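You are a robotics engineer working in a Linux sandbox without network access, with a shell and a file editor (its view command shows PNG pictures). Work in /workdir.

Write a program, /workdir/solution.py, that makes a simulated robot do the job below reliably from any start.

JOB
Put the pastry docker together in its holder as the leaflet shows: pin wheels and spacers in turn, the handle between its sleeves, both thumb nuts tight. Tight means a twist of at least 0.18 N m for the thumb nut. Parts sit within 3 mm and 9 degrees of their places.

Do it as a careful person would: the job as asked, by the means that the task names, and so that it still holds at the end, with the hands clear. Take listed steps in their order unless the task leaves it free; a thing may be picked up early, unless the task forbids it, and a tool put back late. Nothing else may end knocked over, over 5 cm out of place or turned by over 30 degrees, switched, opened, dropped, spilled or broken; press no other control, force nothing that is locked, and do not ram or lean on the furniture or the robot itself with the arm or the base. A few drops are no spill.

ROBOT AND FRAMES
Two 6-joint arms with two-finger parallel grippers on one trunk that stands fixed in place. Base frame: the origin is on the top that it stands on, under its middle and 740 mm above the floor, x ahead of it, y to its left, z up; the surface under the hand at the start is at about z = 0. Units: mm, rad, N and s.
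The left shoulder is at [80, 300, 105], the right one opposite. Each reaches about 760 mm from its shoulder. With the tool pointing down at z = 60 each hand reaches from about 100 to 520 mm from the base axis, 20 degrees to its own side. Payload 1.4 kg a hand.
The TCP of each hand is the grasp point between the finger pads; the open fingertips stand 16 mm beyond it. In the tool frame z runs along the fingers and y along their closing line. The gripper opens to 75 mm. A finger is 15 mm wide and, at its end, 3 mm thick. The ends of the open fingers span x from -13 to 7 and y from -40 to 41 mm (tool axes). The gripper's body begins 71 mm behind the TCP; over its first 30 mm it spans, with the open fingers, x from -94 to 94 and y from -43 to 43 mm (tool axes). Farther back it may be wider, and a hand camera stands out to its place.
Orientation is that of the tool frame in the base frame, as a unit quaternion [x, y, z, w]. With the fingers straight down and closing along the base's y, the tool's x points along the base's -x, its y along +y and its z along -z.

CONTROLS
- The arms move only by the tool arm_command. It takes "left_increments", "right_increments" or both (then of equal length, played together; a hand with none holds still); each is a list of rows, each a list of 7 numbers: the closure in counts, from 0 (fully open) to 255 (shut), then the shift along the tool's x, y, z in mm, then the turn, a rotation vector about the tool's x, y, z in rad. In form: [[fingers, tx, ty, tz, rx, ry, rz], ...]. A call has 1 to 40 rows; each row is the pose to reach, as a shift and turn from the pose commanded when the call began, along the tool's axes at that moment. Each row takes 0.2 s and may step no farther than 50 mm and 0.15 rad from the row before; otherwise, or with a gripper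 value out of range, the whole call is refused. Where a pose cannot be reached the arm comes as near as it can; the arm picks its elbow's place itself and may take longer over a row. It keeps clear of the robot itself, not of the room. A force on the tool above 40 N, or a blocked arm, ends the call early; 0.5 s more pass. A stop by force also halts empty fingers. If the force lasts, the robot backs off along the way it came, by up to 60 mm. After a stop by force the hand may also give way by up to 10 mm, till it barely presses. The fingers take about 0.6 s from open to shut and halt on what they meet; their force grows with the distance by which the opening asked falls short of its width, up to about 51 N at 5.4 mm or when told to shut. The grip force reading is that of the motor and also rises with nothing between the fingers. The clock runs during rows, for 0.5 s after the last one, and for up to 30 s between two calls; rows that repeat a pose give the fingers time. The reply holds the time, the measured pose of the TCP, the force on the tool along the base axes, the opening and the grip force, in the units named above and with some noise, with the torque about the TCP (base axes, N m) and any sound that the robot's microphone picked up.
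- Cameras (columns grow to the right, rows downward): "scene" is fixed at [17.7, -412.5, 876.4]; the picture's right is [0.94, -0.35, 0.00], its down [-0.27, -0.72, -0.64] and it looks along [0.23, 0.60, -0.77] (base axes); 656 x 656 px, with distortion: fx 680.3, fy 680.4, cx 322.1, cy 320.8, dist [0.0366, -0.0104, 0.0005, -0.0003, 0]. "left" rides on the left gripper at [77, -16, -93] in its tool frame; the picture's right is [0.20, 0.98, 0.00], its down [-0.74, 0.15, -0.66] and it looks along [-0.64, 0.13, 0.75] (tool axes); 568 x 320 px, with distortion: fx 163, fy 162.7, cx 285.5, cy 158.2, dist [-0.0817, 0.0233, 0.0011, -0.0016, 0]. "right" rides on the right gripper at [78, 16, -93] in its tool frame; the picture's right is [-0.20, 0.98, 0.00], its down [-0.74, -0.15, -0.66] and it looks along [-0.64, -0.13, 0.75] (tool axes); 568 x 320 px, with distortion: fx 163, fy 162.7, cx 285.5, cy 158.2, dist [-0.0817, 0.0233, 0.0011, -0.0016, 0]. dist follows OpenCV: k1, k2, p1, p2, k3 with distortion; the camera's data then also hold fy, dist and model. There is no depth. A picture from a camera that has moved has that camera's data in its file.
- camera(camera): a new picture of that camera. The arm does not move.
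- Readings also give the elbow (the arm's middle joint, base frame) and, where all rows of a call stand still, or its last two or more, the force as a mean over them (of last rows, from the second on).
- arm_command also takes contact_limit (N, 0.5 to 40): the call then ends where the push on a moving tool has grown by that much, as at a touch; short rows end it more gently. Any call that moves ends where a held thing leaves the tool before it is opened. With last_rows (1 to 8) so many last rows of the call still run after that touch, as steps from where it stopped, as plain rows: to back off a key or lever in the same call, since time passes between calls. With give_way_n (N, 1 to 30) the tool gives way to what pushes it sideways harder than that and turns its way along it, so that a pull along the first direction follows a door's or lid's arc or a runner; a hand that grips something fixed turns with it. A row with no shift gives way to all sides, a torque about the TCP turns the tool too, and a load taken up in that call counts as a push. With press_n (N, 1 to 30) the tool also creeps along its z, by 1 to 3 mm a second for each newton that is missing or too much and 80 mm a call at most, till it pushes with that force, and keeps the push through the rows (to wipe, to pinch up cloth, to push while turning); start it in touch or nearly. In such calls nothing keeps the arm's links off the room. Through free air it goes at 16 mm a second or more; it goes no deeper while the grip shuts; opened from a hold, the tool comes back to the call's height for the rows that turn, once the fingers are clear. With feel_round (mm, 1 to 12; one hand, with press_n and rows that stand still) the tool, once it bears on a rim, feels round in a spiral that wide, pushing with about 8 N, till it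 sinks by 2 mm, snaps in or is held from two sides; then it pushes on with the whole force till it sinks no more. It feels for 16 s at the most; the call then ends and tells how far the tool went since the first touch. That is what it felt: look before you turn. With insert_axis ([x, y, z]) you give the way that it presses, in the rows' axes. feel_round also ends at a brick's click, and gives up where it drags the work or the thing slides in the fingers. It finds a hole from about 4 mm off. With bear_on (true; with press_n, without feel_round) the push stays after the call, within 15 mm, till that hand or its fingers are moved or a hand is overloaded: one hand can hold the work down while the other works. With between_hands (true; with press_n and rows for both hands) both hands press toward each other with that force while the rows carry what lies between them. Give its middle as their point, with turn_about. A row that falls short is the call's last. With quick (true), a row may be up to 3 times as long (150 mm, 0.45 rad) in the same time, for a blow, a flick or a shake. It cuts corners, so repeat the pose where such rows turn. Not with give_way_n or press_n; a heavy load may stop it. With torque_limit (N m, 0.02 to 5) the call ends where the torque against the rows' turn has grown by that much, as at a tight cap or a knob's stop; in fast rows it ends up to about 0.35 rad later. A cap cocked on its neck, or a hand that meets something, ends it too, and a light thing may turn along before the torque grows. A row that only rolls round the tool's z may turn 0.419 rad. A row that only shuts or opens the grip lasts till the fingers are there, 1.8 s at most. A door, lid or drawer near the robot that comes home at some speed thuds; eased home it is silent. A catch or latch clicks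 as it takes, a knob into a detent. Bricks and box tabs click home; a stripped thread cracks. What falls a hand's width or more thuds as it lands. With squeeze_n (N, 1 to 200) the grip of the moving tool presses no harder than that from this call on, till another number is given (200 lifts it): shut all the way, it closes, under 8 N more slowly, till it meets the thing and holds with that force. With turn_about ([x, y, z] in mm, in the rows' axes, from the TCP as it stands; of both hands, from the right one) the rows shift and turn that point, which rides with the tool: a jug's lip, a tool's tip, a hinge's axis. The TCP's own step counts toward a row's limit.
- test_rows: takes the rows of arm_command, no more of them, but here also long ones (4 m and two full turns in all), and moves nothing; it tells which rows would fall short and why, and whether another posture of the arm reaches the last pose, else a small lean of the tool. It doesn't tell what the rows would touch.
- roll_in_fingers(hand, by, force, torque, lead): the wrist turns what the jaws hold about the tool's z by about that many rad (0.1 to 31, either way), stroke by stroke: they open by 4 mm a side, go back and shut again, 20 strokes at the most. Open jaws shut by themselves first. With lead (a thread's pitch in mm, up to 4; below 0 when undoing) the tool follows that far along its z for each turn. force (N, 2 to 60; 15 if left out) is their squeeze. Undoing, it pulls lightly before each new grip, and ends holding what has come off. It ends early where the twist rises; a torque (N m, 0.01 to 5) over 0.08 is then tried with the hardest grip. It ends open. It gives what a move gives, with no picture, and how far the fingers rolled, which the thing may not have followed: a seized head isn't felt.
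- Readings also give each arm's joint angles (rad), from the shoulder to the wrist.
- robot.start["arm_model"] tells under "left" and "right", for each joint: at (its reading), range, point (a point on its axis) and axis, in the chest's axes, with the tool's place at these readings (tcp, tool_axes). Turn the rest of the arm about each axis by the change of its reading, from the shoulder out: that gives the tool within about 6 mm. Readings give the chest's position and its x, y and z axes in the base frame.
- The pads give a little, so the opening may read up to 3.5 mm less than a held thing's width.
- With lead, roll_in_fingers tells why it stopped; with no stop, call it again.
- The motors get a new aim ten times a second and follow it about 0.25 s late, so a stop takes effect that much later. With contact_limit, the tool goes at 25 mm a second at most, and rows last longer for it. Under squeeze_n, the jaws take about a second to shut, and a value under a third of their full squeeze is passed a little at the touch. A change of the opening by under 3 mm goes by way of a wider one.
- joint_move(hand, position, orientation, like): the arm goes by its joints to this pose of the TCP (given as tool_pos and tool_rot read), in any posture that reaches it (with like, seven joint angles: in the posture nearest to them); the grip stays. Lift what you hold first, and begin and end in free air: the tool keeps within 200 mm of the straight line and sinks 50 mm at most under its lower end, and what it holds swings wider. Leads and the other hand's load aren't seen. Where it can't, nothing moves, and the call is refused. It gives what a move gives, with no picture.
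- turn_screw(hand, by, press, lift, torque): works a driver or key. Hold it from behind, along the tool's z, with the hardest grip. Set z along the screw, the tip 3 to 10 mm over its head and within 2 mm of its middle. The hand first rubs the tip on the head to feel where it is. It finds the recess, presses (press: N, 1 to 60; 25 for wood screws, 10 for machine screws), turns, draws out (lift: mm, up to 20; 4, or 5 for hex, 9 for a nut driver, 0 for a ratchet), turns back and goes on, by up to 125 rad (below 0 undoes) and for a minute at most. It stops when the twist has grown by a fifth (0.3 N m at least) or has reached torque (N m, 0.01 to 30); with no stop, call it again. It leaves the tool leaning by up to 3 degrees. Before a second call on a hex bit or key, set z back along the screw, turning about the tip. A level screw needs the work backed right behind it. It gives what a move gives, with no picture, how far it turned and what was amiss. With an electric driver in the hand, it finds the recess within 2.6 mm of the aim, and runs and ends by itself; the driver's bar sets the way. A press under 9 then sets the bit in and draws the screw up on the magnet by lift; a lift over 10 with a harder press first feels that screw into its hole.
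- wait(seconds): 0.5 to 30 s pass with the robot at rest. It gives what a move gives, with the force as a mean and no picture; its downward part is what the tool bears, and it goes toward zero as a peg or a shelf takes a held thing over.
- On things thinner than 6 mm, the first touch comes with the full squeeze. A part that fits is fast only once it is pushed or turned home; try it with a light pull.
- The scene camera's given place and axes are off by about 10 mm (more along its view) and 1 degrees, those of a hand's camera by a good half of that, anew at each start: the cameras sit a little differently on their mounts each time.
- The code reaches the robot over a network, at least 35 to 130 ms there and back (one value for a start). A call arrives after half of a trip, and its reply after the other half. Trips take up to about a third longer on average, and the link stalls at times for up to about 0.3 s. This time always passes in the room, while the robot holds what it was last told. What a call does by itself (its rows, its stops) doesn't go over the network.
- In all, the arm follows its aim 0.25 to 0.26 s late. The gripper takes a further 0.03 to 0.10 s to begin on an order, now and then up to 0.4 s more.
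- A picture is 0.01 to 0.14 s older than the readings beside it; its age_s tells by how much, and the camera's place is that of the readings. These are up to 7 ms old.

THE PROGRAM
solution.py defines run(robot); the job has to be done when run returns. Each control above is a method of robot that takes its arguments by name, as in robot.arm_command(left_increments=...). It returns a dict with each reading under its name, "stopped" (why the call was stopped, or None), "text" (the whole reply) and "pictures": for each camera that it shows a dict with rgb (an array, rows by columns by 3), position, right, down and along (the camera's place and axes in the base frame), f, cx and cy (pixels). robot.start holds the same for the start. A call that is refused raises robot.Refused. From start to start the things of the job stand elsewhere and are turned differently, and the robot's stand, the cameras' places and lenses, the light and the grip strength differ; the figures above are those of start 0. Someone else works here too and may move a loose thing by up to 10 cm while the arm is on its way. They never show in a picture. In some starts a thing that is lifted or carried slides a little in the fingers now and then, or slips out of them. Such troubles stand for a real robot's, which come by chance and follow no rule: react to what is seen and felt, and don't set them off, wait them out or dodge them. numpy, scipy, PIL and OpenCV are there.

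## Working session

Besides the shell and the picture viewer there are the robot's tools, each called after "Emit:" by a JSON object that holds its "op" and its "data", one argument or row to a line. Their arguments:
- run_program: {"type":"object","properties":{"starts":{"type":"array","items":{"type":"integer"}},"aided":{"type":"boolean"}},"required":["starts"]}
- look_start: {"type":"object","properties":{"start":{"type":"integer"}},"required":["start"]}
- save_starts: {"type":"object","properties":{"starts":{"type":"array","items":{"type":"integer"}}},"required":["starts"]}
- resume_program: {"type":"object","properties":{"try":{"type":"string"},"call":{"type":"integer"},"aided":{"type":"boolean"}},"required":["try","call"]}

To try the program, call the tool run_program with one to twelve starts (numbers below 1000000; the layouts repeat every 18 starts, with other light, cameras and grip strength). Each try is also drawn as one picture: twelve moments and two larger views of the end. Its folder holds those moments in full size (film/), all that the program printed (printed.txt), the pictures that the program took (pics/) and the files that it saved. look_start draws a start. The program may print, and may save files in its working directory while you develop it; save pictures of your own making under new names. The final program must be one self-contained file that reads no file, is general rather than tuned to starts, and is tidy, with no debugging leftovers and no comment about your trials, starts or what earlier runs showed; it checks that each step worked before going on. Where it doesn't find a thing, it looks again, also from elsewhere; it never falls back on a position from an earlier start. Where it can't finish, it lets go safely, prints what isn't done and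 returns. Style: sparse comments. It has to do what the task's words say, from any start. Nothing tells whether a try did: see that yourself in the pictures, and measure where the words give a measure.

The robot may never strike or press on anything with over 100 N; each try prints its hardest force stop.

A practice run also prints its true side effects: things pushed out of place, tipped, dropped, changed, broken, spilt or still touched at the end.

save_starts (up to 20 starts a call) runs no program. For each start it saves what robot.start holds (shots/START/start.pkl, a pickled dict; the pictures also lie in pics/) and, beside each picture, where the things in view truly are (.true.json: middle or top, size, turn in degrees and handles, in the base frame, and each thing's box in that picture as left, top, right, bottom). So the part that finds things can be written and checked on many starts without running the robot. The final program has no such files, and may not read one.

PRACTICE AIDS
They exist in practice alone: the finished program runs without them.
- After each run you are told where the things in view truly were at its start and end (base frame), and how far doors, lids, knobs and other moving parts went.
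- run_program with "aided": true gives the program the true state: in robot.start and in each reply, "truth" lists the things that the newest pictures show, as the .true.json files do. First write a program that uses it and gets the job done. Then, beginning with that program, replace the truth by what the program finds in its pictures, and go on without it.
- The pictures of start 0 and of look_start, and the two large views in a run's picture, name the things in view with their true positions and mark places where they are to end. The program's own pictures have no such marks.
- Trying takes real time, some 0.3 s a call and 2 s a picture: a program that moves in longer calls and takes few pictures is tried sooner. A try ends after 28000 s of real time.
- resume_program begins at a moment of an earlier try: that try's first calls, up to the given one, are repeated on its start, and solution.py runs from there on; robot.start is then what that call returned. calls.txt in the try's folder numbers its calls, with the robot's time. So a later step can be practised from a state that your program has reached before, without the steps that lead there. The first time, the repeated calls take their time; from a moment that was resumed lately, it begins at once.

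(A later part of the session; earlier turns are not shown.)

```bash
cd /workdir; cat src/c_*.py src/d_*.py src/e_*.py
```

```text
# Pictures

BLUE, BLACK, RED, PALE = range(4)
FINGERTIP = np.array([4.3, 1.66, 15.7])


def hand_bodies(opening):
    """The corners of the two fingers and of the palm, in the tool frame."""
    finger = np.array([[4, 0, 16.5], [4, 3.5, 16.5], [7.5, 0, 10], [7.5, 4.5, 10], [7.5, 0, -58],
                       [7.5, 26, -58], [-85, 0, -58], [-85, 32, -58]]) + [0, opening / 2, 0]
    return finger, finger * [1, -1, 1], grid([-94, 8], [-80, -30, 30, 80], [-62, -130]).T


class View:
    """A hand camera's picture, with the posture it was taken in and what was seen in it."""

    def __init__(self, arm, picture):
        self.arm, self.opening = arm, arm.opening
        self.posture = arm.chain.solve(camera_pose(picture) @ inv(arm.drawn_mount))
        self.pose = arm.camera(self.posture)[0]
        self.slack = np.zeros(6)
        self.sightings = {}
        self.focal = np.array([picture["f"], picture.get("fy", picture["f"])])
        self.centre = np.array([picture["cx"], picture["cy"]])
        self.distortion = np.array(picture["dist"], float)
        self.rgb = picture["rgb"]
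        self.size = np.array(self.rgb.shape[1::-1])
        self.cover_hand()
        pixels, seen = self.locate(grid(range(120, 460, 10), range(-400, 400, 10), [0]).T)
        colours = self.sample(self.rgb, pixels[None])[0][seen]
        colours = colours if len(colours) > 30 else self.rgb[:60].reshape(-1, 3)
        self.wood = np.median(colours, 0).astype(np.float32)

    def image(self):
        return cv2.GaussianBlur(self.rgb.astype(np.float32), (0, 0), 0.6)

    def without(self, bodies):
        """Which pixels are clear of these convex bodies, given in the camera's frame."""
        hidden = np.pad(np.zeros(self.size[::-1] - 2, np.uint8), 1, constant_values=1)
        for body in bodies:
            pixels = self.project(body[body[:, Z] > 1]).clip(-2000, 2000).round().astype(np.int32)
            if len(pixels) > 2:
                cv2.fillConvexPoly(hidden, cv2.convexHull(pixels), 1)
        return cv2.dilate(hidden, np.ones((7, 7))) == 0

    def cover_hand(self, load=()):
        back = inv(self.arm.mount)
        self.clear = self.without([apply(back, body) for body in [*hand_bodies(self.opening), *load]])

    def project(self, points):
        """Pixels of points given in the camera's frame."""
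        depth = np.maximum(points[..., Z], 1e-3)
        x, y = np.clip(points[..., X] / depth, -4, 4), np.clip(points[..., Y] / depth, -4, 4)
        k1, k2, p1, p2, k3 = self.distortion.tolist()
        r2 = x * x + y * y
        gain = 1 + r2 * (k1 + r2 * (k2 + r2 * k3)) + 2 * (p1 * y + p2 * x)
        return np.stack([x * gain + p2 * r2, y * gain + p1 * r2], -1) * self.focal + self.centre

    def shows(self, pixels):
        column, row = np.moveaxis(np.clip(pixels.round(), 0, self.size - 1).astype(int), -1, 0)
        return self.clear[row, column]

    def locate(self, points):
        points = apply(inv(self.pose), points)
        pixels = self.project(points)
        return pixels, self.shows(pixels) & (points[..., Z] > 10)

    def ground(self, pixels, height):
        lens = np.column_stack([np.diag([*self.focal, 0])[:, :2], [*self.centre, 1]])
        flat = cv2.undistortPointsIter(np.reshape(pixels, (-1, 1, 2)).astype(float), lens,
                                       self.distortion, None, None, (3, 40, 1e-6))[:, 0]
        rays = np.column_stack([flat, np.ones(len(flat))]) @ self.pose[:3, :3].T
        return self.pose[:3, 3] + rays * (height - self.pose[Z, 3]) / np.minimum(rays[:, Z:], -0.01)

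    def residuals(self, points, sighting):
        """How far camera-frame points lie from their seen edges, and what motion changes that."""
        pixels = self.project(points + np.vstack([np.zeros(3), 0.01 * np.eye(3)])[:, None])
        slopes = ((pixels[1:] - pixels[0]) * sighting[:, 5:7]).sum(-1).T / 0.01
        misses = ((sighting[:, 3:5] - pixels[0]) * sighting[:, 5:7]).sum(1)
        return misses, np.hstack([slopes, np.cross(points, slopes)])

    @staticmethod
    def sample(image, pixels, method=cv2.INTER_LINEAR):
        return cv2.remap(image, pixels.astype(np.float32), None, method, None, cv2.BORDER_REPLICATE)

    def field(self):
        """Edge strength, 0 to 1, as a complex number with twice the angle of the edge's normal."""
        image = np.log(self.image + 20)
        slope = (cv2.Sobel(image, -1, 1, 0) + 1j * cv2.Sobel(image, -1, 0, 1)) / 8
        field = (slope * slope).sum(2).astype(np.complex64)
        field /= np.abs(field) + 0.008
        return cv2.GaussianBlur(field.real, (0, 0), 0.7) + 1j * cv2.GaussianBlur(field.imag, (0, 0), 0.7)

    def outline(self, thing, others=()):
        """Points of the thing's edges that this picture would show, their pixels and normals."""
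        place = inv(self.pose) @ thing.pose
        edges = thing.shape.visible(inv(place)[:3, 3])
        eye = self.pose[:3, 3]
        for other in others:
            if other is not thing and other.may_hide(thing, eye):
                back = inv(other.pose)
                points = apply(back @ thing.pose, edges[:, :3])
                edges = edges[~other.shape.hides(points, apply(back, eye))]
        points = apply(place, edges[:, :3])
        pixels = self.project(points)
        tangents = self.project(apply(place, edges[:, :3] + 0.05 * edges[:, 3:6])) - pixels
        normals = tangents[:, ::-1] * [1, -1] / (norm(tangents, axis=1, keepdims=True) + 1e-9)
        shown = np.flatnonzero(self.shows(pixels) & (points[:, Z] > 15))
        travelled = np.cumsum(np.minimum(norm(tangents[shown], axis=1) * edges[shown, 13] * 20, 3))
        pitch = max(1.5, travelled.max(initial=0) / 160)
        shown = shown[np.diff(travelled // pitch, prepend=0) > 0]
        return np.hstack([edges[shown, :3], pixels[shown], normals[shown]])

    def agreement(self, outline, poses):
        """How well the outline, moved to each pose, lies on edges of the picture."""
        points = apply((inv(self.pose) @ poses).astype(np.float32), outline[:, :3])
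        column, row = np.moveaxis(np.clip(self.project(points) + 0.5, 0, self.size - 1).astype(int), -1, 0)
        return (self.field[row, column] * (outline[:, 5] - 1j * outline[:, 6]) ** 2).real.sum(1)

    def sighting(self, outline, radius):
        """The outline moved onto the picture's edges within this radius, with a weight for each."""
        offsets = np.arange(-2 * radius - 2, 2 * radius + 2.1, 0.5)
        across = outline[:, None, 3:5] + offsets[:, None] * outline[:, None, 5:7]
        profile = self.sample(self.image, across, cv2.INTER_CUBIC)
        slope = norm(profile[:, 2:] - profile[:, :-2], axis=2)
        before, here, after = slope[:, :-2], slope[:, 1:-1], slope[:, 2:]
        peak = (here >= before) & (here > after) & (here > 7)
        places = offsets[2:-2] + peak * (before - after) / np.minimum(before - 2 * here + after, -1e-6) / 4
        scores = peak * np.minimum(here, 60) ** 0.7 * np.exp(-(places / radius) ** 2)
        best = np.arange(len(outline)), scores.argmax(1)
        weights = np.sqrt(peak[best] * np.minimum(here[best] / 25, 1))
        pixels = outline[:, 3:5] + places[best][:, None] * outline[:, 5:7]
        return np.column_stack([outline[:, :3], pixels, outline[:, 5:7], weights])

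    def tones(self):
        """How blue, black, red and pale each pixel is beside the wood of the table, 0 to 1."""
        red, green, blue = np.moveaxis(np.log((self.image + 10) / (self.wood + 10)), -1, 0)
        cool = blue - red
        unshaded = np.maximum((cool - 0.05) / 0.2, (-1 - red) / 0.3)
        tones = [np.minimum((cool - 0.8) / 0.3, (-0.2 - red) / 0.3),
                 np.min([(-0.65 - red) / 0.4, (1.15 - cool) / 0.2, unshaded], 0),
                 (red - green - 0.35) / 0.3,
                 np.minimum((cool - 0.15) / 0.2, (red + 0.8) / 0.3)]
        return np.clip(np.stack(tones, -1), 0, 1)

    def blobs(self):
        """Tone and middle pixel of each small thing that lies whole and near in the picture."""
        tones, blobs = self.tones(), []
        tones[..., PALE] *= cv2.dilate(tones[..., BLUE], np.ones((7, 7))) < 0.3
        for tone, least, most in ((BLUE, 150, 1000), (BLACK, 250, 2600), (RED, 1500, 5000),
                                  (PALE, 900, 3000)):
            patch = (tones[..., tone] > 0.5).astype(np.uint8)
            for rim in cv2.findContours(patch, cv2.RETR_EXTERNAL, cv2.CHAIN_APPROX_NONE)[0]:
                if len(rim) < 14 or not self.shows(rim).all():
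                    continue
                spots = self.ground(rim, 10)
                reach = norm(spots.mean(0) - self.pose[:3, 3])
                area = cv2.contourArea(spots[:, :2].astype(np.float32))
                if least < area < most and reach < 2.1 * self.pose[Z, 3] and spots[:, X].max() < 500:
                    moments = cv2.moments(rim)
                    blobs.append((tone, np.array([moments["m10"], moments["m01"]]) / moments["m00"]))
        return blobs


def point_sighting(point, pixel, spread):
    """Rows of (point on the thing, pixel, normal of the edge, weight) for one seen point."""
    return np.array([[*point, *pixel, *normal, 1 / spread] for normal in np.eye(2)])


def fingertips(views):
    """A sighting of both fingertips from pictures that share their opening."""
    view = views[0]
    light = np.percentile([each.image[..., 0] / each.wood[0] for each in views], 75, axis=0)
    back, rows = inv(view.arm.mount), []
    for side in (-1, 1):
        tip = (FINGERTIP + [0, view.opening / 2, 0]) * [1, side, 1]
        guess, behind = view.project(apply(back, [tip, tip - [0, 0, 5]]))
        ahead = (guess - behind) / norm(guess - behind)
        aside = np.array([-ahead[1], ahead[0]])
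        along, across = np.mgrid[-45:36:0.25, -24:24:0.25]
        window = guess + along[..., None] * ahead + across[..., None] * aside
        patch = view.sample(light.astype(np.float32), window, cv2.INTER_CUBIC)
        level = (np.percentile(patch, 3) + np.median(patch[-60:])) / 2
        labels = cv2.connectedComponents((patch < level).astype(np.uint8))[1]
        inside = labels == np.bincount(labels[:, 56:-56].ravel(), minlength=2)[1:].argmax() + 1
        end = along[inside].max(initial=-45)
        if -35 < end < 35:
            pixel = guess + end * ahead + across[inside & (along > end - 2)].mean() * aside
            rows.append(point_sighting(tip, pixel, 0.5))
    return np.vstack(rows + [np.zeros((0, 8))])


# The parts

def circle(diameter, corners=24, x=0.0):
    angles = (np.arange(corners) + 0.5) * 2 * np.pi / corners
    return np.column_stack([np.cos(angles), np.sin(angles)]) * diameter / 2 + [x, 0]


def rectangle(length, width, radius=0.0, x=0.0):
    corners = circle(2 * radius, 20 if radius else 4)
    return corners + np.sign(circle(1, len(corners))) * [length / 2 - radius, width / 2 - radius] + [x, 0]


class Shape:
    """Convex solids, and edge points: place, tangent, two face normals, sharpness, length."""

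    def __init__(self):
        self.edges = np.zeros((0, 14))
        self.solids, self.bodies = [], []

    def add_edges(self, starts, ends, one, other, sharp):
        lengths = norm(ends - starts, axis=1, keepdims=True)
        counts = np.maximum((lengths / 1.5).round(), 1)
        rows = np.hstack(np.broadcast_arrays(starts, (ends - starts) / lengths, one, other))
        rows = np.column_stack([rows, np.broadcast_to(sharp, len(rows)), lengths / counts])
        rows = np.repeat(rows, counts[:, 0].astype(int), 0)
        steps = np.concatenate([np.arange(count) + 0.5 for count in counts[:, 0]])
        rows[:, :3] += rows[:, 3:6] * rows[:, 13:] * steps[:, None]
        self.edges = np.vstack([self.edges, rows])

    def prism(self, base, low, high, place=np.eye(4), top=None, rims=(True, True)):
        """rims: for the lower and upper rim, whether it is sharp, or None if it is no edge."""
        lower = apply(place, np.insert(base, 2, low, 1))
        upper = apply(place, np.insert(base if top is None else top, 2, high, 1))
        normals = np.cross(np.roll(lower, -1, 0) - lower, upper - lower)
        normals /= norm(normals, axis=1, keepdims=True)
        for rim, facing, sharp in zip((lower, upper), (-1, 1), rims):
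            if sharp is not None:
                self.add_edges(rim, np.roll(rim, -1, 0), normals, facing * place[:3, Z], sharp)
        self.add_edges(lower, upper, normals, np.roll(normals, 1, 0), len(base) == 4)
        return self.solid(np.vstack([lower, upper]))

    def solid(self, corners):
        self.bodies.append(corners)
        self.solids.append(np.unique(ConvexHull(corners).equations.round(5), axis=0))
        return self

    def hole(self, rim, *faces):
        for height, facing in zip(faces, (1, -1)):
            corners = np.insert(rim, 2, height, 1)
            self.add_edges(corners, np.roll(corners, -1, 0), [0, 0, facing], [0, 0, facing], True)
        return self

    def join(self, other, place):
        vectors = (other.edges[:, 3:12].reshape(-1, 3) @ place[:3, :3].T).reshape(-1, 9)
        edges = np.hstack([apply(place, other.edges[:, :3]), vectors, other.edges[:, 12:]])
        self.edges = np.vstack([self.edges, edges])
        for body in other.bodies:
            self.solid(apply(place, body))
        return self

    def hides(self, points, eye):
        planes = np.vstack(self.solids)
        firsts = np.cumsum([0] + [len(solid) for solid in self.solids[:-1]])
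        rate = (eye - points) @ planes[:, :3].T + 1e-9
        crossing = -(points @ planes[:, :3].T + planes[:, 3] + 0.25) / rate
        enters = np.maximum.reduceat(np.where(rate < 0, crossing, 0), firsts, 1)
        leaves = np.minimum.reduceat(np.where(rate > 0, crossing, 1), firsts, 1)
        return (np.maximum(enters, 0) < np.minimum(leaves, 1)).any(1)

    def visible(self, eye):
        rays = eye - self.edges[:, :3]
        rays /= norm(rays, axis=1, keepdims=True)
        one, other = (rays * self.edges[:, 6:9]).sum(1), (rays * self.edges[:, 9:12]).sum(1)
        edges = self.edges[(one * other < 0) | (self.edges[:, 12] * np.minimum(one, other) > 0.1)]
        return edges[~self.hides(edges[:, :3], eye)]

    def corners(self):
        corners = np.vstack(self.bodies)
        return corners[ConvexHull(corners).vertices]

    def centre(self):
        return (self.corners.min(0) + self.corners.max(0)) / 2

    def radius(self):
        return norm(self.corners - self.centre, axis=1).max()


AXLE, BAR = -28, 28
HOLDER_TOP, SHOULDER, STUD_TOP = 22, 127, 143
ALONG_X, ON_SIDE = spin(Y, np.pi / 2), spin(X, -np.pi / 2)
ON_BOARD = spin(Z, np.pi / 2) @ shift(0, -72, 24) @ ON_SIDE


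def ring_shape(diameter, bore, height, corners=24):
    return Shape().prism(circle(diameter, corners), 0, height).hole(circle(bore, 16), height, 0)


def wheel_shape():
    shape = ring_shape(34, 11.2, 14, 32)
    for pin in range(16):
        place = shift(z=7 + 3.5 * (-1) ** pin) @ spin(Z, pin * np.pi / 8) @ ALONG_X
        shape.prism(circle(4.4, 6), 17, 26.3, place, circle(2.9, 6), (None, False))
    return shape


def plate_shape():
    shape = Shape().prism(rectangle(86, 30, 8.5), 0, 5)
    return shape.hole(circle(6.6, 12, AXLE), 5, 0).hole(circle(6.6, 12, BAR), 5, 0)


def handle_shape():
    shape = Shape().prism(rectangle(22.5, 22.5), 0, 24).hole(rectangle(11.3, 11.3), 24, 0)
    profile = [(11.2, 15.5), (26, 15.6), (40, 22.9), (89, 24.8), (122, 24.6), (130, 17.6)]
    for (start, thin), (end, thick) in zip(profile, profile[1:]):
        shape.prism(circle(thin), start, end, shift(z=12.2) @ ALONG_X, circle(thick),
                    (None, False if end == 130 else None))
    return shape


def frame_shape():
    shape = Shape().prism(rectangle(86, 30, 8.5), 0, 5)
    shape.prism(circle(8.8, 20, AXLE), 5, SHOULDER).prism(rectangle(9.8, 9.8, 0, BAR), 5, SHOULDER)
    for x, foot in ((AXLE, 13.5), (BAR, 11)):
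        shape.prism(circle(5.6, 12, x), SHOULDER, STUD_TOP, rims=(None, True))
        shape.prism(circle(0.7 * foot, 16, x), -15, -11, top=circle(foot, 16, x), rims=(False, None))
        shape.prism(circle(foot, 16, x), -11, 0, rims=(None, True))
    return shape


def holder_shape():
    shape = Shape().prism(rectangle(120, 56, 8.3), 1, HOLDER_TOP, rims=(None, True))
    shape.hole(circle(17, 20, AXLE), HOLDER_TOP).hole(circle(13, 20, BAR), HOLDER_TOP)
    return shape.prism(rectangle(160, 20), 0, 2, rims=(False, False))


def rack_shape(length, width, rail, spacing, height):
    shape = Shape().prism(rectangle(length, width), 0, 4.5)
    for x in (-spacing / 2, spacing / 2):
        shape.prism(rectangle(6, rail, 0, x), 4.5, height)
    return shape


SHAPES = {"wheel": wheel_shape(), "spacer": ring_shape(21.8, 11.5, 12),
          "sleeve": ring_shape(22.5, 16, 48), "nut": ring_shape(25.6, 7, 14, 12),
          "handle": handle_shape(), "plate": plate_shape(), "frame": frame_shape(),
          "holder": holder_shape(), "board": rack_shape(118, 108, 100, 90, 19),
          "rack": rack_shape(76, 50, 38, 30, 13)}
SHAPES["laden board"] = Shape().join(SHAPES["board"], shift()).join(SHAPES["frame"], ON_BOARD)
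ROUND = ("wheel", "spacer", "sleeve", "nut")


# The scene

SAMPLES = np.random.default_rng(0).normal(size=(1200, 7)) * (np.arange(1200) > 0)[:, None]


def flat_play(pose, spread, turn, rise=0.05, tip=1e-3):
    """The play of a thing that lies on the table, in its own axes."""
    axes = block_diag(pose[:3, :3].T, pose[:3, :3].T)
    return axes * [spread, spread, rise, tip, tip, turn]


class Thing:
    """Something in the pictures. The columns of play are the ways it may differ from anchor."""

    def __init__(self, kind, pose, play):
        self.kind, self.shape = kind, SHAPES.get(kind)
        self.pose = self.anchor = pose
        self.play = play
        self.landmark = True
        self.support = 0

    @property
    def firmness(self):
        return inv(self.play @ self.play.T)

    @property
    def corners(self):
        return apply(self.pose, self.shape.corners)

    @property
    def middle(self):
        return apply(self.pose, self.shape.centre)

    @property
    def upright(self):
        return self.kind in ROUND and self.pose[Z, Z] > 0.8

    @property
    def bodies(self):
        bodies = [self.shape.corners] if self.kind in ("wheel", "handle") else self.shape.bodies
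        return [apply(self.pose, body) for body in bodies]

    @property
    def balls(self):
        points = apply(self.pose, self.shape.edges[:, :3])
        return np.insert(points[np.unique(points // 20, axis=0, return_index=True)[1]], 3, 5, 1)

    @property
    def blocks(self):
        if self.upright:
            corners = self.corners
            radius = norm(corners[:, :2] - self.middle[:2], axis=1).max()
            return [block(*self.middle[:2], corners[:, Z].max(), radius)]
        return [block_round(body) for body in self.bodies]

    def hold_at(self, pose, play):
        self.pose = self.anchor = pose
        self.play = play

    def may_hide(self, other, eye):
        near, far = self.middle - eye, other.middle - eye
        share = min(near @ far / (far @ far), 1)
        return norm(near - share * far) < self.shape.radius + share * other.shape.radius

    def search(self, views, others=(), count=400):
        """Moves the thing within its play to where its outline agrees best with the pictures."""
        best = np.zeros(self.play.shape[1])
        for scale, samples in ((1, count), (0.3, count // 3)):
            steps = best + scale * SAMPLES[:samples, :len(best)]
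            poses = self.anchor @ twist(steps @ self.play.T)
            outlines = [view.outline(self, others) for view in views]
            scores = sum(view.agreement(outline, poses) for view, outline in zip(views, outlines))
            scores = scores / (sum(map(len, outlines)) + 1) - 0.005 * (steps ** 2).sum(1)
            best, self.pose = steps[scores.argmax()], poses[scores.argmax()]
        return scores.max()

    def fit(self, views, others=(), radii=(2.5, 1.5, 1, 1)):
        """Fits the pose to the edges; gives the share of the outline that is then seen."""
        for radius in radii:
            hessian = self.firmness
            gradient = -hessian @ untwist(inv(self.anchor) @ self.pose)
            seen = [[0]]
            for view in views:
                outline = view.outline(self, others)
                if len(outline):
                    sighting, place = view.sighting(outline, radius), inv(view.pose) @ self.pose
                    misses, slopes = view.residuals(apply(place, sighting[:, :3]), sighting)
                    weights = sighting[:, 7] / (1 + (misses / radius) ** 2)
                    slopes = slopes @ adjoint(place) * weights[:, None]
                    hessian = hessian + slopes.T @ slopes
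                    gradient = gradient + slopes.T @ (misses * weights)
                    seen.append(sighting[:, 7] ** 2 * (np.abs(misses) < 0.7))
            self.pose = self.pose @ twist(np.linalg.solve(hessian, gradient))
        return np.concatenate(seen).mean()


class Scene:
    """Keeps the things and the arms' calibration in agreement with all pictures."""

    ARM_PLAY = np.r_[[1.5 * DEG] * 3, [2.5 * DEG] * 3, [3] * 3, [0.6 * DEG] * 2, [6, 6, 9], [DEG] * 3]

    def __init__(self, arms):
        self.arms = arms
        self.views, self.tips, self.things = [], [], []
        self.calibrated = False

    def adjust(self, views, rounds, tolerance):
        """Bundle adjustment of these views, the things in them and, at first, the calibration."""
        arms = [] if self.calibrated else self.arms
        things = list({thing: None for view in views for thing in view.sightings})
        sizes = [17] * len(arms) + [6] * len(things)
        columns = dict(zip(arms + things, np.split(np.arange(sum(sizes)), np.cumsum(sizes))))
        prior = block_diag(*[np.diag(self.ARM_PLAY ** -2) for _ in arms],
                           *[thing.firmness for thing in things])
        slacks = {}
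        for _ in range(rounds if things else 0):
            state = [arm.errors for arm in arms]
            state += [untwist(inv(thing.anchor) @ thing.pose) for thing in things]
            hessian, gradient = prior.copy(), -prior @ np.concatenate(state)
            for view, sighting in self.tips if arms else []:
                misses, slopes = view.residuals(apply(inv(view.arm.mount), sighting[:, :3]), sighting)
                slopes, used = -slopes * sighting[:, 7:], columns[view.arm][11:]
                hessian[np.ix_(used, used)] += slopes.T @ slopes
                gradient[used] += slopes.T @ (misses * sighting[:, 7])
            for view in views:
                if view.sightings:
                    used = np.concatenate([columns[key] for key in (view.arm, *view.sightings)
                                           if key in columns])
                    normal = self.view_equations(view, tolerance)
                    slack = np.linalg.solve(normal[:6, :6], normal[:6, 6:])
                    normal = normal[6:, 6:] - normal[6:, :6] @ slack
                    hessian[np.ix_(used, used)] += normal[:-1, :-1]
                    gradient[used] += normal[:-1, -1]
                    slacks[view] = slack, used
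            step = np.linalg.solve(hessian, gradient)
            for arm in arms:
                arm.errors = arm.errors + step[columns[arm]]
            for thing in things:
                thing.pose = thing.pose @ twist(step[columns[thing]])
            for view, (slack, used) in slacks.items():
                view.slack = slack @ np.r_[-step[used], 1]
        for view in views:
            view.slack = view.slack * (view in slacks)
            view.pose = view.arm.camera(view.posture)[0] @ twist(view.slack)

    def view_equations(self, view, tolerance):
        """Normal equations over the view's own slack, its arm's errors and the things in it."""
        pose, effects = view.arm.camera(view.posture)
        back = inv(pose @ twist(view.slack))
        sightings = list(view.sightings.values())
        owner = np.repeat(np.arange(len(sightings)), [len(each) for each in sightings])
        places = [back @ thing.pose for thing in view.sightings]
        points = np.vstack([apply(place, each[:, :3]) for place, each in zip(places, sightings)])
        misses, slopes = view.residuals(points, np.vstack(sightings))
        weights = np.vstack(sightings)[:, 7] / (1 + (misses / tolerance) ** 2)
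        rows = [-slopes] if self.calibrated else [-slopes, -slopes @ effects]
        rows += [slopes @ adjoint(place) * (owner == i)[:, None] for i, place in enumerate(places)]
        rows = np.column_stack(rows + [misses - slopes @ view.slack]) * weights[:, None]
        normal = rows.T @ rows
        normal[:6, :6] += inv(self.wobble(effects) @ self.wobble(effects).T)
        return normal

    @staticmethod
    def wobble(effects):
        """The ways in which a camera may stand off its calibrated pose."""
        return np.hstack([effects[:, :6] * 0.2 * DEG, np.diag([0.3] * 3 + [0.001] * 3)])

    def register(self, views, radii):
        """Adjusts to the edges of the known things."""
        for radius in radii:
            for view in views:
                view.sightings = {}
                for thing in self.things:
                    near = norm(thing.middle - view.pose[:3, 3]) < 560
                    if near and thing.landmark and view.locate(thing.corners)[1].mean() > 0.3:
                        outline = view.outline(thing, self.things)
                        if len(outline) > 12:
                            view.sightings[thing] = view.sighting(outline, radius)
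            self.adjust(views, 2, radius)

    def bootstrap(self):
        """A first calibration, from blobs of colour that several pictures show."""
        for arm in self.arms:
            for _ in range(3):
                rows = [view.residuals(apply(inv(arm.mount), sighting[:, :3]), sighting)
                        for view, sighting in self.tips if view.arm is arm]
                misses, slopes = map(np.concatenate, zip(*rows))
                arm.errors[11:14] -= np.linalg.lstsq(slopes[:, :3], misses, rcond=None)[0]
        for view in self.views:
            view.pose = view.arm.camera(view.posture)[0]
            view.cover_hand()
        blobs = [(view, *blob) for view in self.views for blob in view.blobs()]
        tones = np.array([tone for _, tone, _ in blobs])
        for radius in (45, 35, 25, 18, 12, 10):
            spots = np.array([view.ground(pixel, 10)[0] for view, _, pixel in blobs])
            distances = norm(spots[:, None] - spots, axis=2) + 1e3 * (tones[:, None] != tones)
            left = np.ones(len(blobs), bool)
            for view in self.views:
                view.sightings = {}
            while left.any():
                seed = np.argmax(np.exp(-2 * (distances / radius) ** 2) @ left * left)
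                group = [i for i in np.argsort(-distances[seed]) if left[i] and distances[seed, i] < radius]
                left[group] = False
                play = flat_play(np.eye(4), 50, 1e-3, 10 if tones[seed] == BLACK else 2)
                thing = Thing(None, shift(*spots[group].mean(0)), play)
                for i in group if len(group) > 1 else []:
                    blobs[i][0].sightings[thing] = point_sighting([0, 0, 0], blobs[i][2], 1.5)
            self.adjust(self.views, 3, radius / 4)
```

```bash
cd /workdir; cat src/f_*.py; cat dev/harness.py dev/tracing.py dev/r2.py; ls runs/025_start1; tail -40 runs/025_start1/trace.txt
```

```text
# Finding things

CELL = 2.5
MAP = np.stack(np.meshgrid(np.arange(60, 680, CELL), np.arange(-720, 900, CELL), 8.0,
                           indexing="ij"), -1)[:, :, 0]
COUNTS = {"holder": 1, "frame": 1, "plate": 1, "handle": 1, "wheel": 5, "spacer": 4,
          "sleeve": 2, "nut": 2}
TONES = {"spacer": BLUE, "sleeve": BLACK, "nut": BLACK, "handle": RED}
RESTS = {"wheel": [shift()], "holder": [shift()],
         "spacer": [shift(), shift(0, -6, 11) @ ON_SIDE],
         "sleeve": [shift(), shift(0, -24, 11.3) @ ON_SIDE],
         "nut": [shift(), shift(0, -7, 12.4) @ ON_SIDE],
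         "handle": [shift(-59), shift(-59, -12, 12) @ ON_SIDE],
         "plate": [shift(z=13), shift()],
         "frame": [shift(0, -64, 15) @ spin(X, -94.8 * DEG) @ spin(Z, turn) for turn in (0, np.pi)]}


def footprint(corners, size):
    rim = cv2.convexHull((corners[:, ::-1] * 16).round().astype(np.int32))
    return cv2.fillConvexPoly(np.zeros(size, np.float32), rim, 1, shift=4)


def grown(mask, cells):
    return cv2.dilate(mask, cv2.getStructuringElement(cv2.MORPH_ELLIPSE, (2 * cells + 1,) * 2))


def covered(things, cells):
    mask = np.zeros(MAP.shape[:2], np.float32)
    for thing in things:
        mask += footprint((thing.corners - MAP[0, 0])[:, :2] / CELL, mask.shape)
    return grown(mask, cells) > 0


def patches(mask):
    count, labels = cv2.connectedComponents(mask.astype(np.uint8))
    return [MAP[labels == label] for label in range(1, count)]


def best_views(views, thing, count=4):
    corners, middle = thing.corners, thing.middle
    sharpness = [view.locate(corners)[1].mean() ** 3 * view.pose[Z, 3]
                 / norm(view.pose[:3, 3] - middle) ** 2 for view in views]
    return [views[i] for i in np.argsort(sharpness)[::-1][:count]
            if sharpness[i] > max(0.4 * max(sharpness), 3e-4)]


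def examine(kind, pose, views, others, spread=4.0):
    """A thing of this kind fitted near the pose, with the support that the pictures give it."""
    found = Thing(kind, pose, None)
    views = best_views(views, found)
    turn = {"wheel": 0.15, "nut": 0.2}.get(kind, 1e-3) if found.upright else 0.02 * spread
    for phase in (0, 15 * DEG, 30 * DEG)[:(1 + 2 * (kind == "wheel")) * bool(views)]:
        thing = Thing(kind, pose @ spin(Z, phase), flat_play(pose, spread, turn))
        thing.search(views, others)
        thing.support = thing.fit(views, others)
        found = max(found, thing, key=lambda each: each.support)
    return found


class TopMap:
    """The tones of the table top as a set of pictures shows it."""

    def __init__(self, views, tall=()):
        self.views = views
        self.tones = np.zeros(MAP.shape[:2] + (4,), np.float32)
        total = np.full(MAP.shape[:2], 1e-4, np.float32)
        for view in views:
            pixels, seen = view.locate(MAP)
            clear = view.without([apply(inv(view.pose), thing.corners) for thing in tall])
            weight = seen * (view.pose[Z, 3] / norm(MAP - view.pose[:3, 3], axis=2)) ** 5
            weight *= view.sample(clear.astype(np.float32), pixels)
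            self.tones += weight[..., None] * view.sample(view.tones(), pixels)
            total += weight
        self.tones /= total[..., None]
        self.well_seen = total > 0.015

    def leaflets(self):
        """Blocks for the leaflets, which stand at the back and lean away."""
        taken = (self.tones.sum(2) > 0.55).astype(np.uint8)
        closed = cv2.morphologyEx(taken, cv2.MORPH_CLOSE, np.ones((11, 11)))
        wide = cv2.morphologyEx(closed, cv2.MORPH_OPEN, np.ones((3, 75)))
        blocks = []
        for patch in patches(taken & grown(wide, 4)):
            if patch[:, X].max() > 620 and len(patch) > 1500:
                foot = patch[patch[:, X] < patch[:, X].min() + 45]
                yaw = (block_round(foot)[6] + np.pi / 4) % (np.pi / 2) - np.pi / 4
                foot = apply(spin(Z, -yaw), foot)
                (near, right, _), (_, left, _) = foot.min(0), foot.max(0)
                middle = apply(spin(Z, yaw), [near + 156, (left + right) / 2, 0])
                blocks.append(block(*middle[:2], 300, 0, 300, left - right + 6, yaw, 0.25))
        return blocks

    def clutter(self, things, blocks):
        """Blocks for whatever else stands on the table."""
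        taken = (self.tones.sum(2) > 0.45) & ~covered(things, 20) & (clearance(MAP[:, :, None], 0, blocks) > 45)
        taken = cv2.morphologyEx(taken.astype(np.uint8), cv2.MORPH_OPEN, np.ones((7, 7)))
        return [block_round(patch + [0, 0, 54]) for patch in patches(taken) if patch[:, X].max() > 130]

    def proposals(self, kind, rest, allowed):
        """Poses at which the map has the kind's tone and form, the best first."""
        corners, tones = apply(rest, SHAPES[kind].corners), self.tones[..., TONES.get(kind, PALE)]
        size = int(norm(corners[:, :2], axis=1).max() / CELL) + 8
        yaws = np.arange(0, np.pi, 4 if kind in ROUND and rest[Z, Z] > 0.9 else 10 * DEG)
        scores = []
        for yaw in yaws:
            rim, shape = apply(spin(Z, yaw), corners)[:, :2] / CELL, (2 * size + 1,) * 2
            whole = footprint(rim + size, shape)
            core = footprint(rim * 0.65 + size, shape) if kind == "wheel" else whole
            around = grown(whole, 6) - grown(whole, 2)
            scores.append(cv2.filter2D(tones, -1, core / core.sum() - 1.3 * around / around.sum()))
        best, yaws = np.max(scores, 0), yaws[np.argmax(scores, 0)]
        peaks = np.argwhere((best == cv2.dilate(best, np.ones((9, 9)))) & (best > 0.15) & allowed)
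        return [shift(*MAP[row, column, :2]) @ spin(Z, yaws[row, column])
                for row, column in sorted(peaks, key=lambda peak: -best[tuple(peak)])]

    def candidates(self, kind, count, allowed, things, fallen):
        found = []
        for rest in RESTS[kind] if fallen else RESTS[kind][:kind != "frame"]:
            for spot in self.proposals(kind, rest, allowed)[:count + (8 if kind in ROUND else 3)]:
                turns = {"handle": (0, np.pi), "frame": (0, np.pi),
                         "holder": (np.pi * (spot[Y, X] > 0),)}.get(kind, (0,))
                found += [examine(kind, spot @ spin(Z, turn) @ rest, self.views, things) for turn in turns]
        for spot in self.proposals("board", shift(), allowed)[:3 * (kind == "frame")]:
            boards = [examine("laden board", spot @ spin(Z, turn * np.pi / 2), self.views, things, 6)
                      for turn in range(4)]
            board = max(boards, key=lambda each: each.support)
            found.append(examine(kind, board.pose @ ON_BOARD, self.views, things, 1.5))
        return found

    def complete(self, things, kinds, blocks, fallen=False):
        """Adds to things those of these kinds that it lacks and the pictures show."""
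        open_ground = self.well_seen & (clearance(MAP[:, :, None], 0, blocks) > 5)
        for kind in kinds:
            missing = COUNTS[kind] - sum(thing.kind == kind for thing in things)
            rivals = [thing for thing in things if thing.kind in COUNTS]
            found = self.candidates(kind, missing, open_ground & ~covered(rivals, 1), things, fallen)
            taken = []
            for thing in sorted(found, key=lambda thing: -thing.support):
                alone = all(norm(thing.middle - other.middle) > 22 for other in taken)
                if alone and len(taken) < missing and thing.support > 0.42:
                    thing.hold_at(thing.pose, flat_play(thing.pose, 10, 0.1))
                    taken.append(thing)
            things += taken


# ---- development harness (not part of the final program)
import pickle, time, traceback, sys, os
np.set_printoptions(precision=1, suppress=True, linewidth=200)
cv2.setNumThreads(1)
class Logged:
    def __init__(s, robot):
        s.robot, s.start, s.Refused = robot, robot.start, robot.Refused
        s.log = [('start', {}, s.strip(robot.start))]; s.last = robot.start; s.truth = robot.start.get('truth')
    def strip(s, r):
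        r = dict(r)
        if r.get('pictures'): r['pictures'] = {k: {a: b for a, b in p.items() if a != 'rgb'} for k, p in r['pictures'].items()}
        return r
    def __getattr__(s, name):
        if name.startswith('__'): raise AttributeError(name)
        def call(**k):
            try: r = getattr(s.robot, name)(**k)
            except s.Refused as e:
                s.log.append((name, k, {'refused': str(e)})); raise
            s.log.append((name, k, s.strip(r)))
            if 'left_tool_pos' in r: s.last = r
            return r
        return call
    def save(s): pickle.dump(s.log, open('log.pkl', 'wb'))
def logged(f):
    def run(robot):
        r = Logged(robot)
        try: f(r)
        finally: r.save()
    return run
class Pk(pickle.Pickler):
    def persistent_id(s, o):
        if isinstance(o, Logged): return ('robot', 0)
        if isinstance(o, type) and o.__module__ == Job.__module__ and globals().get(o.__name__) is o: return ('cls', o.__name__)
        if isinstance(o, Shape):
            for k, v in SHAPES.items():
                if v is o: return ('shape', k)
def checkpoint(job, name):
    t = job.table; tips, t.tips = t.tips, []
    t.link.reply = {k: v for k, v in t.link.reply.items() if k != 'pictures'}
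    with open(f'ck_{name}.pkl', 'wb') as f: Pk(f).dump(job)
    t.tips = tips
def restore(path, robot):
    class U(pickle.Unpickler):
        def persistent_load(s, p): return robot if p[0] == 'robot' else globals()[p[1]] if p[0] == 'cls' else SHAPES[p[1]]
    return U(open(path, 'rb')).load()
def now(job): return '[%d %.0fs]' % (len(job.table.link.robot.log) - 1 + BASE[0], job.table.link.reply['time'])
BASE = [0]
# ---- tracing
JOB = []; OUT = []
def say(*a):
    OUT.append(now(JOB[0]) + ' ' + ' '.join(str(x) for x in a)); open('trace.txt', 'a').write(OUT[-1] + '\n')
def qs(arm): return '%s%s' % (arm.side[0], np.degrees(arm.posture).round().astype(int).tolist())
def wrap(cls, name, before=None, after=None):
    f = cls.__dict__[name]; static = isinstance(f, staticmethod); f = f.__func__ if static else f
    def g(*a, **k):
        m = before(*a, **k) if before else None
        r = f(*a, **k)
        if after: after(r, m, *a, **k)
        return r
    setattr(cls, name, staticmethod(g) if static else g)
_init = Setback.__init__
def _sb(s, *a):
    _init(s, *a); fr = traceback.extract_stack()[:-1]
    if JOB: say('SETBACK', a[0], '<', '<'.join(f.name for f in fr[::-1] if f.name != 'g')[:70])
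Setback.__init__ = _sb
LOOKS = []
def after_look(view, m, T, arm):
    d = untwist(inv(arm.stand @ arm.chain.tool(arm.posture + arm.errors[:6])) @ arm.tool()); s = ''
    if arm.load is not None:
        e = untwist(inv(m) @ arm.load.pose); s = 'load %s %.2f d%s %s w%.1f' % (arm.load.kind, arm.load.support, (arm.load.pose[:3, :3] @ e[:3]), np.degrees(e[3:]).round(), arm.opening)
    J = JOB[0]
    if J.frame in view.sightings: s += ' frame %s' % (lambda e: '%s %s' % (e[:3], np.degrees(e[3:])))(untwist(inv(J.frame.anchor) @ J.frame.pose))
    say('  look', qs(arm), 'fix', d[:3], 'n%d' % len(view.sightings), s)
    LOOKS.append(dict(call=len(T.link.robot.log) - 1 + BASE[0], side=arm.side, pose=view.pose, mount=arm.mount, tool=arm.tool(), opening=arm.opening, load=arm.load and (arm.load.kind, arm.load.pose), things=[(t.kind, t.pose, t.landmark) for t in T.things]))
wrap(Table, 'look', lambda T, arm: arm.load and arm.load.pose, after_look)
wrap(Table, 'refind', lambda T, t, v: t.middle, lambda r, m, T, t, v: say('  refind', t.kind, r, '%.2f' % t.support, t.middle - m))
wrap(Table, 'search', lambda T, k, near, v=(): say('SEARCH', k, near), lambda r, m, T, *a: say('FOUND', T.things[-1].kind, T.things[-1].middle, T.things[-1].pose[2, :3], '%.2f' % T.things[-1].support))
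wrap(Table, 'survey', None, lambda r, m, T: say('survey', T.missing(), np.round(T.sides), ' '.join('%s%.0f' % (t.kind[:2], t.support * 100) for t in T.things)))
wrap(Job, 'pick', lambda J, arm, part, tool: say('pick', part.kind, part.middle, arm.side, 'tilt %.0f' % np.degrees(np.arccos(-tool[2, 2]))), lambda r, m, J, arm, part, tool: say('  picked w%.1f' % arm.opening))
wrap(Job, 'set_down', lambda J, arm, stop: say('set_down', stop.kind, stop.pose[:3, 3]))
wrap(Job, 'hold_out', lambda J, arm, stop: say('hold_out', stop.pose[:3, 3]))
wrap(Arm, 'press', lambda a, f, n: a.tool()[:3, 3], lambda r, m, a, f, n: say('  press', a.tool()[:3, 3] - m, 'F', a.reading('contact_force')))
wrap(Job, 'insert', None, lambda r, m, J, arm, place: say('  inserted %.1f' % (place.entry - (arm.tool() - r[0])[2, 3]), 'stroke %.0f' % np.degrees(r[1])))
wrap(Job, 'push_home', None, lambda r, m, J, arm, goal, h: say('  home', r, (arm.tool() - goal)[:3, 3], 'want %.1f' % h))
wrap(Job, 'lower', None, lambda r, m, J, arm, place, goal: say('  lowered', (arm.tool() - goal)[:3, 3]))
wrap(Arm, 'swing', None, lambda r, m, a, axis, home, angle, *x, **k: None if k.get('quick') else say('  swing %.0f/%.0f' % (np.degrees(untwist(a.tool() @ inv(home))[5]), np.degrees(angle)), 'dz %.1f' % (a.tool() - home)[2, 3], 'T %.2f' % a.reading('wrist_torque')[2], 'w%.1f' % a.opening, (r or '')[:40]))
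wrap(Job, 'confirm', None, lambda r, m, J, arm, place, part: say('  confirm', place.kind, '%.2f' % J.table.things[-1].support))
def before_mount(J, place):
    say('=== step', J.done, place.kind); checkpoint(J, str(J.done))
wrap(Job, 'mount', before_mount)
def finish(robot):
    pickle.dump(LOOKS, open('looks.pkl', 'wb')); J = JOB[0]
    heard = [(i + BASE[0], x['text'].split('heard:')[1].split('\n')[0][:30]) for i, (n, k, x) in enumerate(robot.log) if 'heard:' in x.get('text', '')]
    print('done', J.done, now(J), 'cpu %.0f' % time.process_time(), 'heard', heard[:8]); print('\n'.join([l[:110] for l in OUT if 'SETBACK' in l][-6:]))
_run = run; _ji = Job.__init__
def _j(s, robot): _ji(s, robot); JOB.append(s)
Job.__init__ = _j
@logged
def run(robot):
    try: _run(robot)
    except Exception: traceback.print_exc(file=sys.stdout)
    finally: finish(robot)
calls.txt
ck_0.pkl
ck_1.pkl
ck_2.pkl
ck_3.pkl
ck_4.pkl
ck_5.pkl
ck_6.pkl
ck_7.pkl
ck_8.pkl
film
film.png
log.pkl
looks.pkl
pics
printed.txt
solution.py
trace.txt
[373 552s] pick spacer [165.7 235.5   6. ] left tilt 16
[376 554s]   look l[-33, -38, 48, -17, 14, 47] fix [-0.3  0.3  0.3] n7  frame [-0.8  0.1  0.1] [ 0.1 -0.1  0.3]
[376 554s]   refind spacer True 0.99 [-0.  0. -0.]
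[377 556s] SETBACK the hand did not get to its place < settle<pick<mount<work<run<run<run<<module><_run_code<_run_module_as_m
[380 559s] pick spacer [165.6 235.6   6. ] left tilt 16
[383 562s]   look l[-32, -38, 48, -16, 14, 46] fix [-0.2  0.3  0.1] n7  frame [-0.8  0.1  0.1] [ 0.2 -0.1  0.4]
[383 562s]   refind spacer True 0.98 [-0. -0. -0.]
[384 563s] SETBACK the hand did not get to its place < settle<pick<mount<work<run<run<run<<module><_run_code<_run_module_as_m
[387 567s] pick spacer [165.5 235.6   6. ] left tilt 16
[390 569s]   look l[-33, -38, 48, -17, 14, 46] fix [0.1 0.3 0.1] n7  frame [-0.9  0.1  0.1] [ 0.1 -0.1  0.3]
[390 569s]   refind spacer True 0.99 [ 0.  0. -0.]
[391 571s] SETBACK the hand did not get to its place < settle<pick<mount<work<run<run<run<<module><_run_code<_run_module_as_m
[394 574s] pick spacer [165.7 235.6   6. ] left tilt 16
[397 576s]   look l[-32, -38, 48, -17, 14, 46] fix [ 0.1  0.1 -0. ] n7  frame [-0.9 -0.   0.1] [ 0.2 -0.1  0.3]
[397 576s]   refind spacer True 0.98 [-0. -0. -0.]
[398 578s] SETBACK the hand did not get to its place < settle<pick<mount<work<run<run<run<<module><_run_code<_run_module_as_m
[401 582s] pick spacer [165.5 235.6   6. ] left tilt 16
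[404 584s]   look l[-32, -38, 48, -17, 14, 46] fix [-0.3  0.6  0.1] n7  frame [-0.8  0.1  0.1] [ 0.  -0.1  0.4]
[404 584s]   refind spacer True 0.98 [ 0.  0. -0.]
[405 586s] SETBACK the hand did not get to its place < settle<pick<mount<work<run<run<run<<module><_run_code<_run_module_as_m
[408 589s] pick spacer [165.6 235.6   6. ] left tilt 16
[411 591s]   look l[-33, -38, 48, -16, 14, 46] fix [-0.3  0.5 -0.1] n7  frame [-0.8  0.1  0.1] [ 0.1 -0.1  0.3]
[411 591s]   refind spacer True 0.98 [-0. -0. -0.]
[412 593s] SETBACK the hand did not get to its place < settle<pick<mount<work<run<run<run<<module><_run_code<_run_module_as_m
[415 596s] pick spacer [165.5 235.5   6. ] left tilt 16
[418 599s]   look l[-33, -38, 48, -17, 14, 47] fix [-0.2  0.2  0.2] n7  frame [-0.8 -0.1  0.1] [ 0.2 -0.1  0.2]
[418 599s]   refind spacer True 0.98 [-0.  0. -0.]
[419 601s] SETBACK the hand did not get to its place < settle<pick<mount<work<run<run<run<<module><_run_code<_run_module_as_m
[422 604s] pick spacer [165.4 235.5   6. ] left tilt 16
[425 606s]   look l[-32, -38, 48, -17, 14, 46] fix [ 0.1  0.2 -0.1] n7  frame [-0.8 -0.   0.1] [ 0.1 -0.1  0.3]
[425 606s]   refind spacer True 0.96 [ 0.  0. -0.]
[426 608s] SETBACK the hand did not get to its place < settle<pick<mount<work<run<run<run<<module><_run_code<_run_module_as_m
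[429 612s] pick spacer [165.7 235.6   6. ] left tilt 16
[432 614s]   look l[-32, -38, 48, -16, 14, 46] fix [ 0.1 -0.1 -0. ] n7  frame [-0.9  0.1  0.1] [ 0.1 -0.1  0.3]
[432 614s]   refind spacer True 0.98 [ 0.  0. -0.]
[433 616s] SETBACK the hand did not get to its place < settle<pick<mount<work<run<run<run<<module><_run_code<_run_module_as_m
[436 619s] pick spacer [165.7 235.7   6. ] left tilt 16
[439 622s]   look l[-32, -37, 48, -16, 14, 46] fix [-0.5  0.1 -0.5] n7  frame [-0.8  0.1  0.1] [ 0.  -0.1  0.4]
[439 622s]   refind spacer True 0.96 [-0. -0. -0.]
[440 624s] SETBACK the hand did not get to its place < settle<pick<mount<work<run<run<run<<module><_run_code<_run_module_as_m
```

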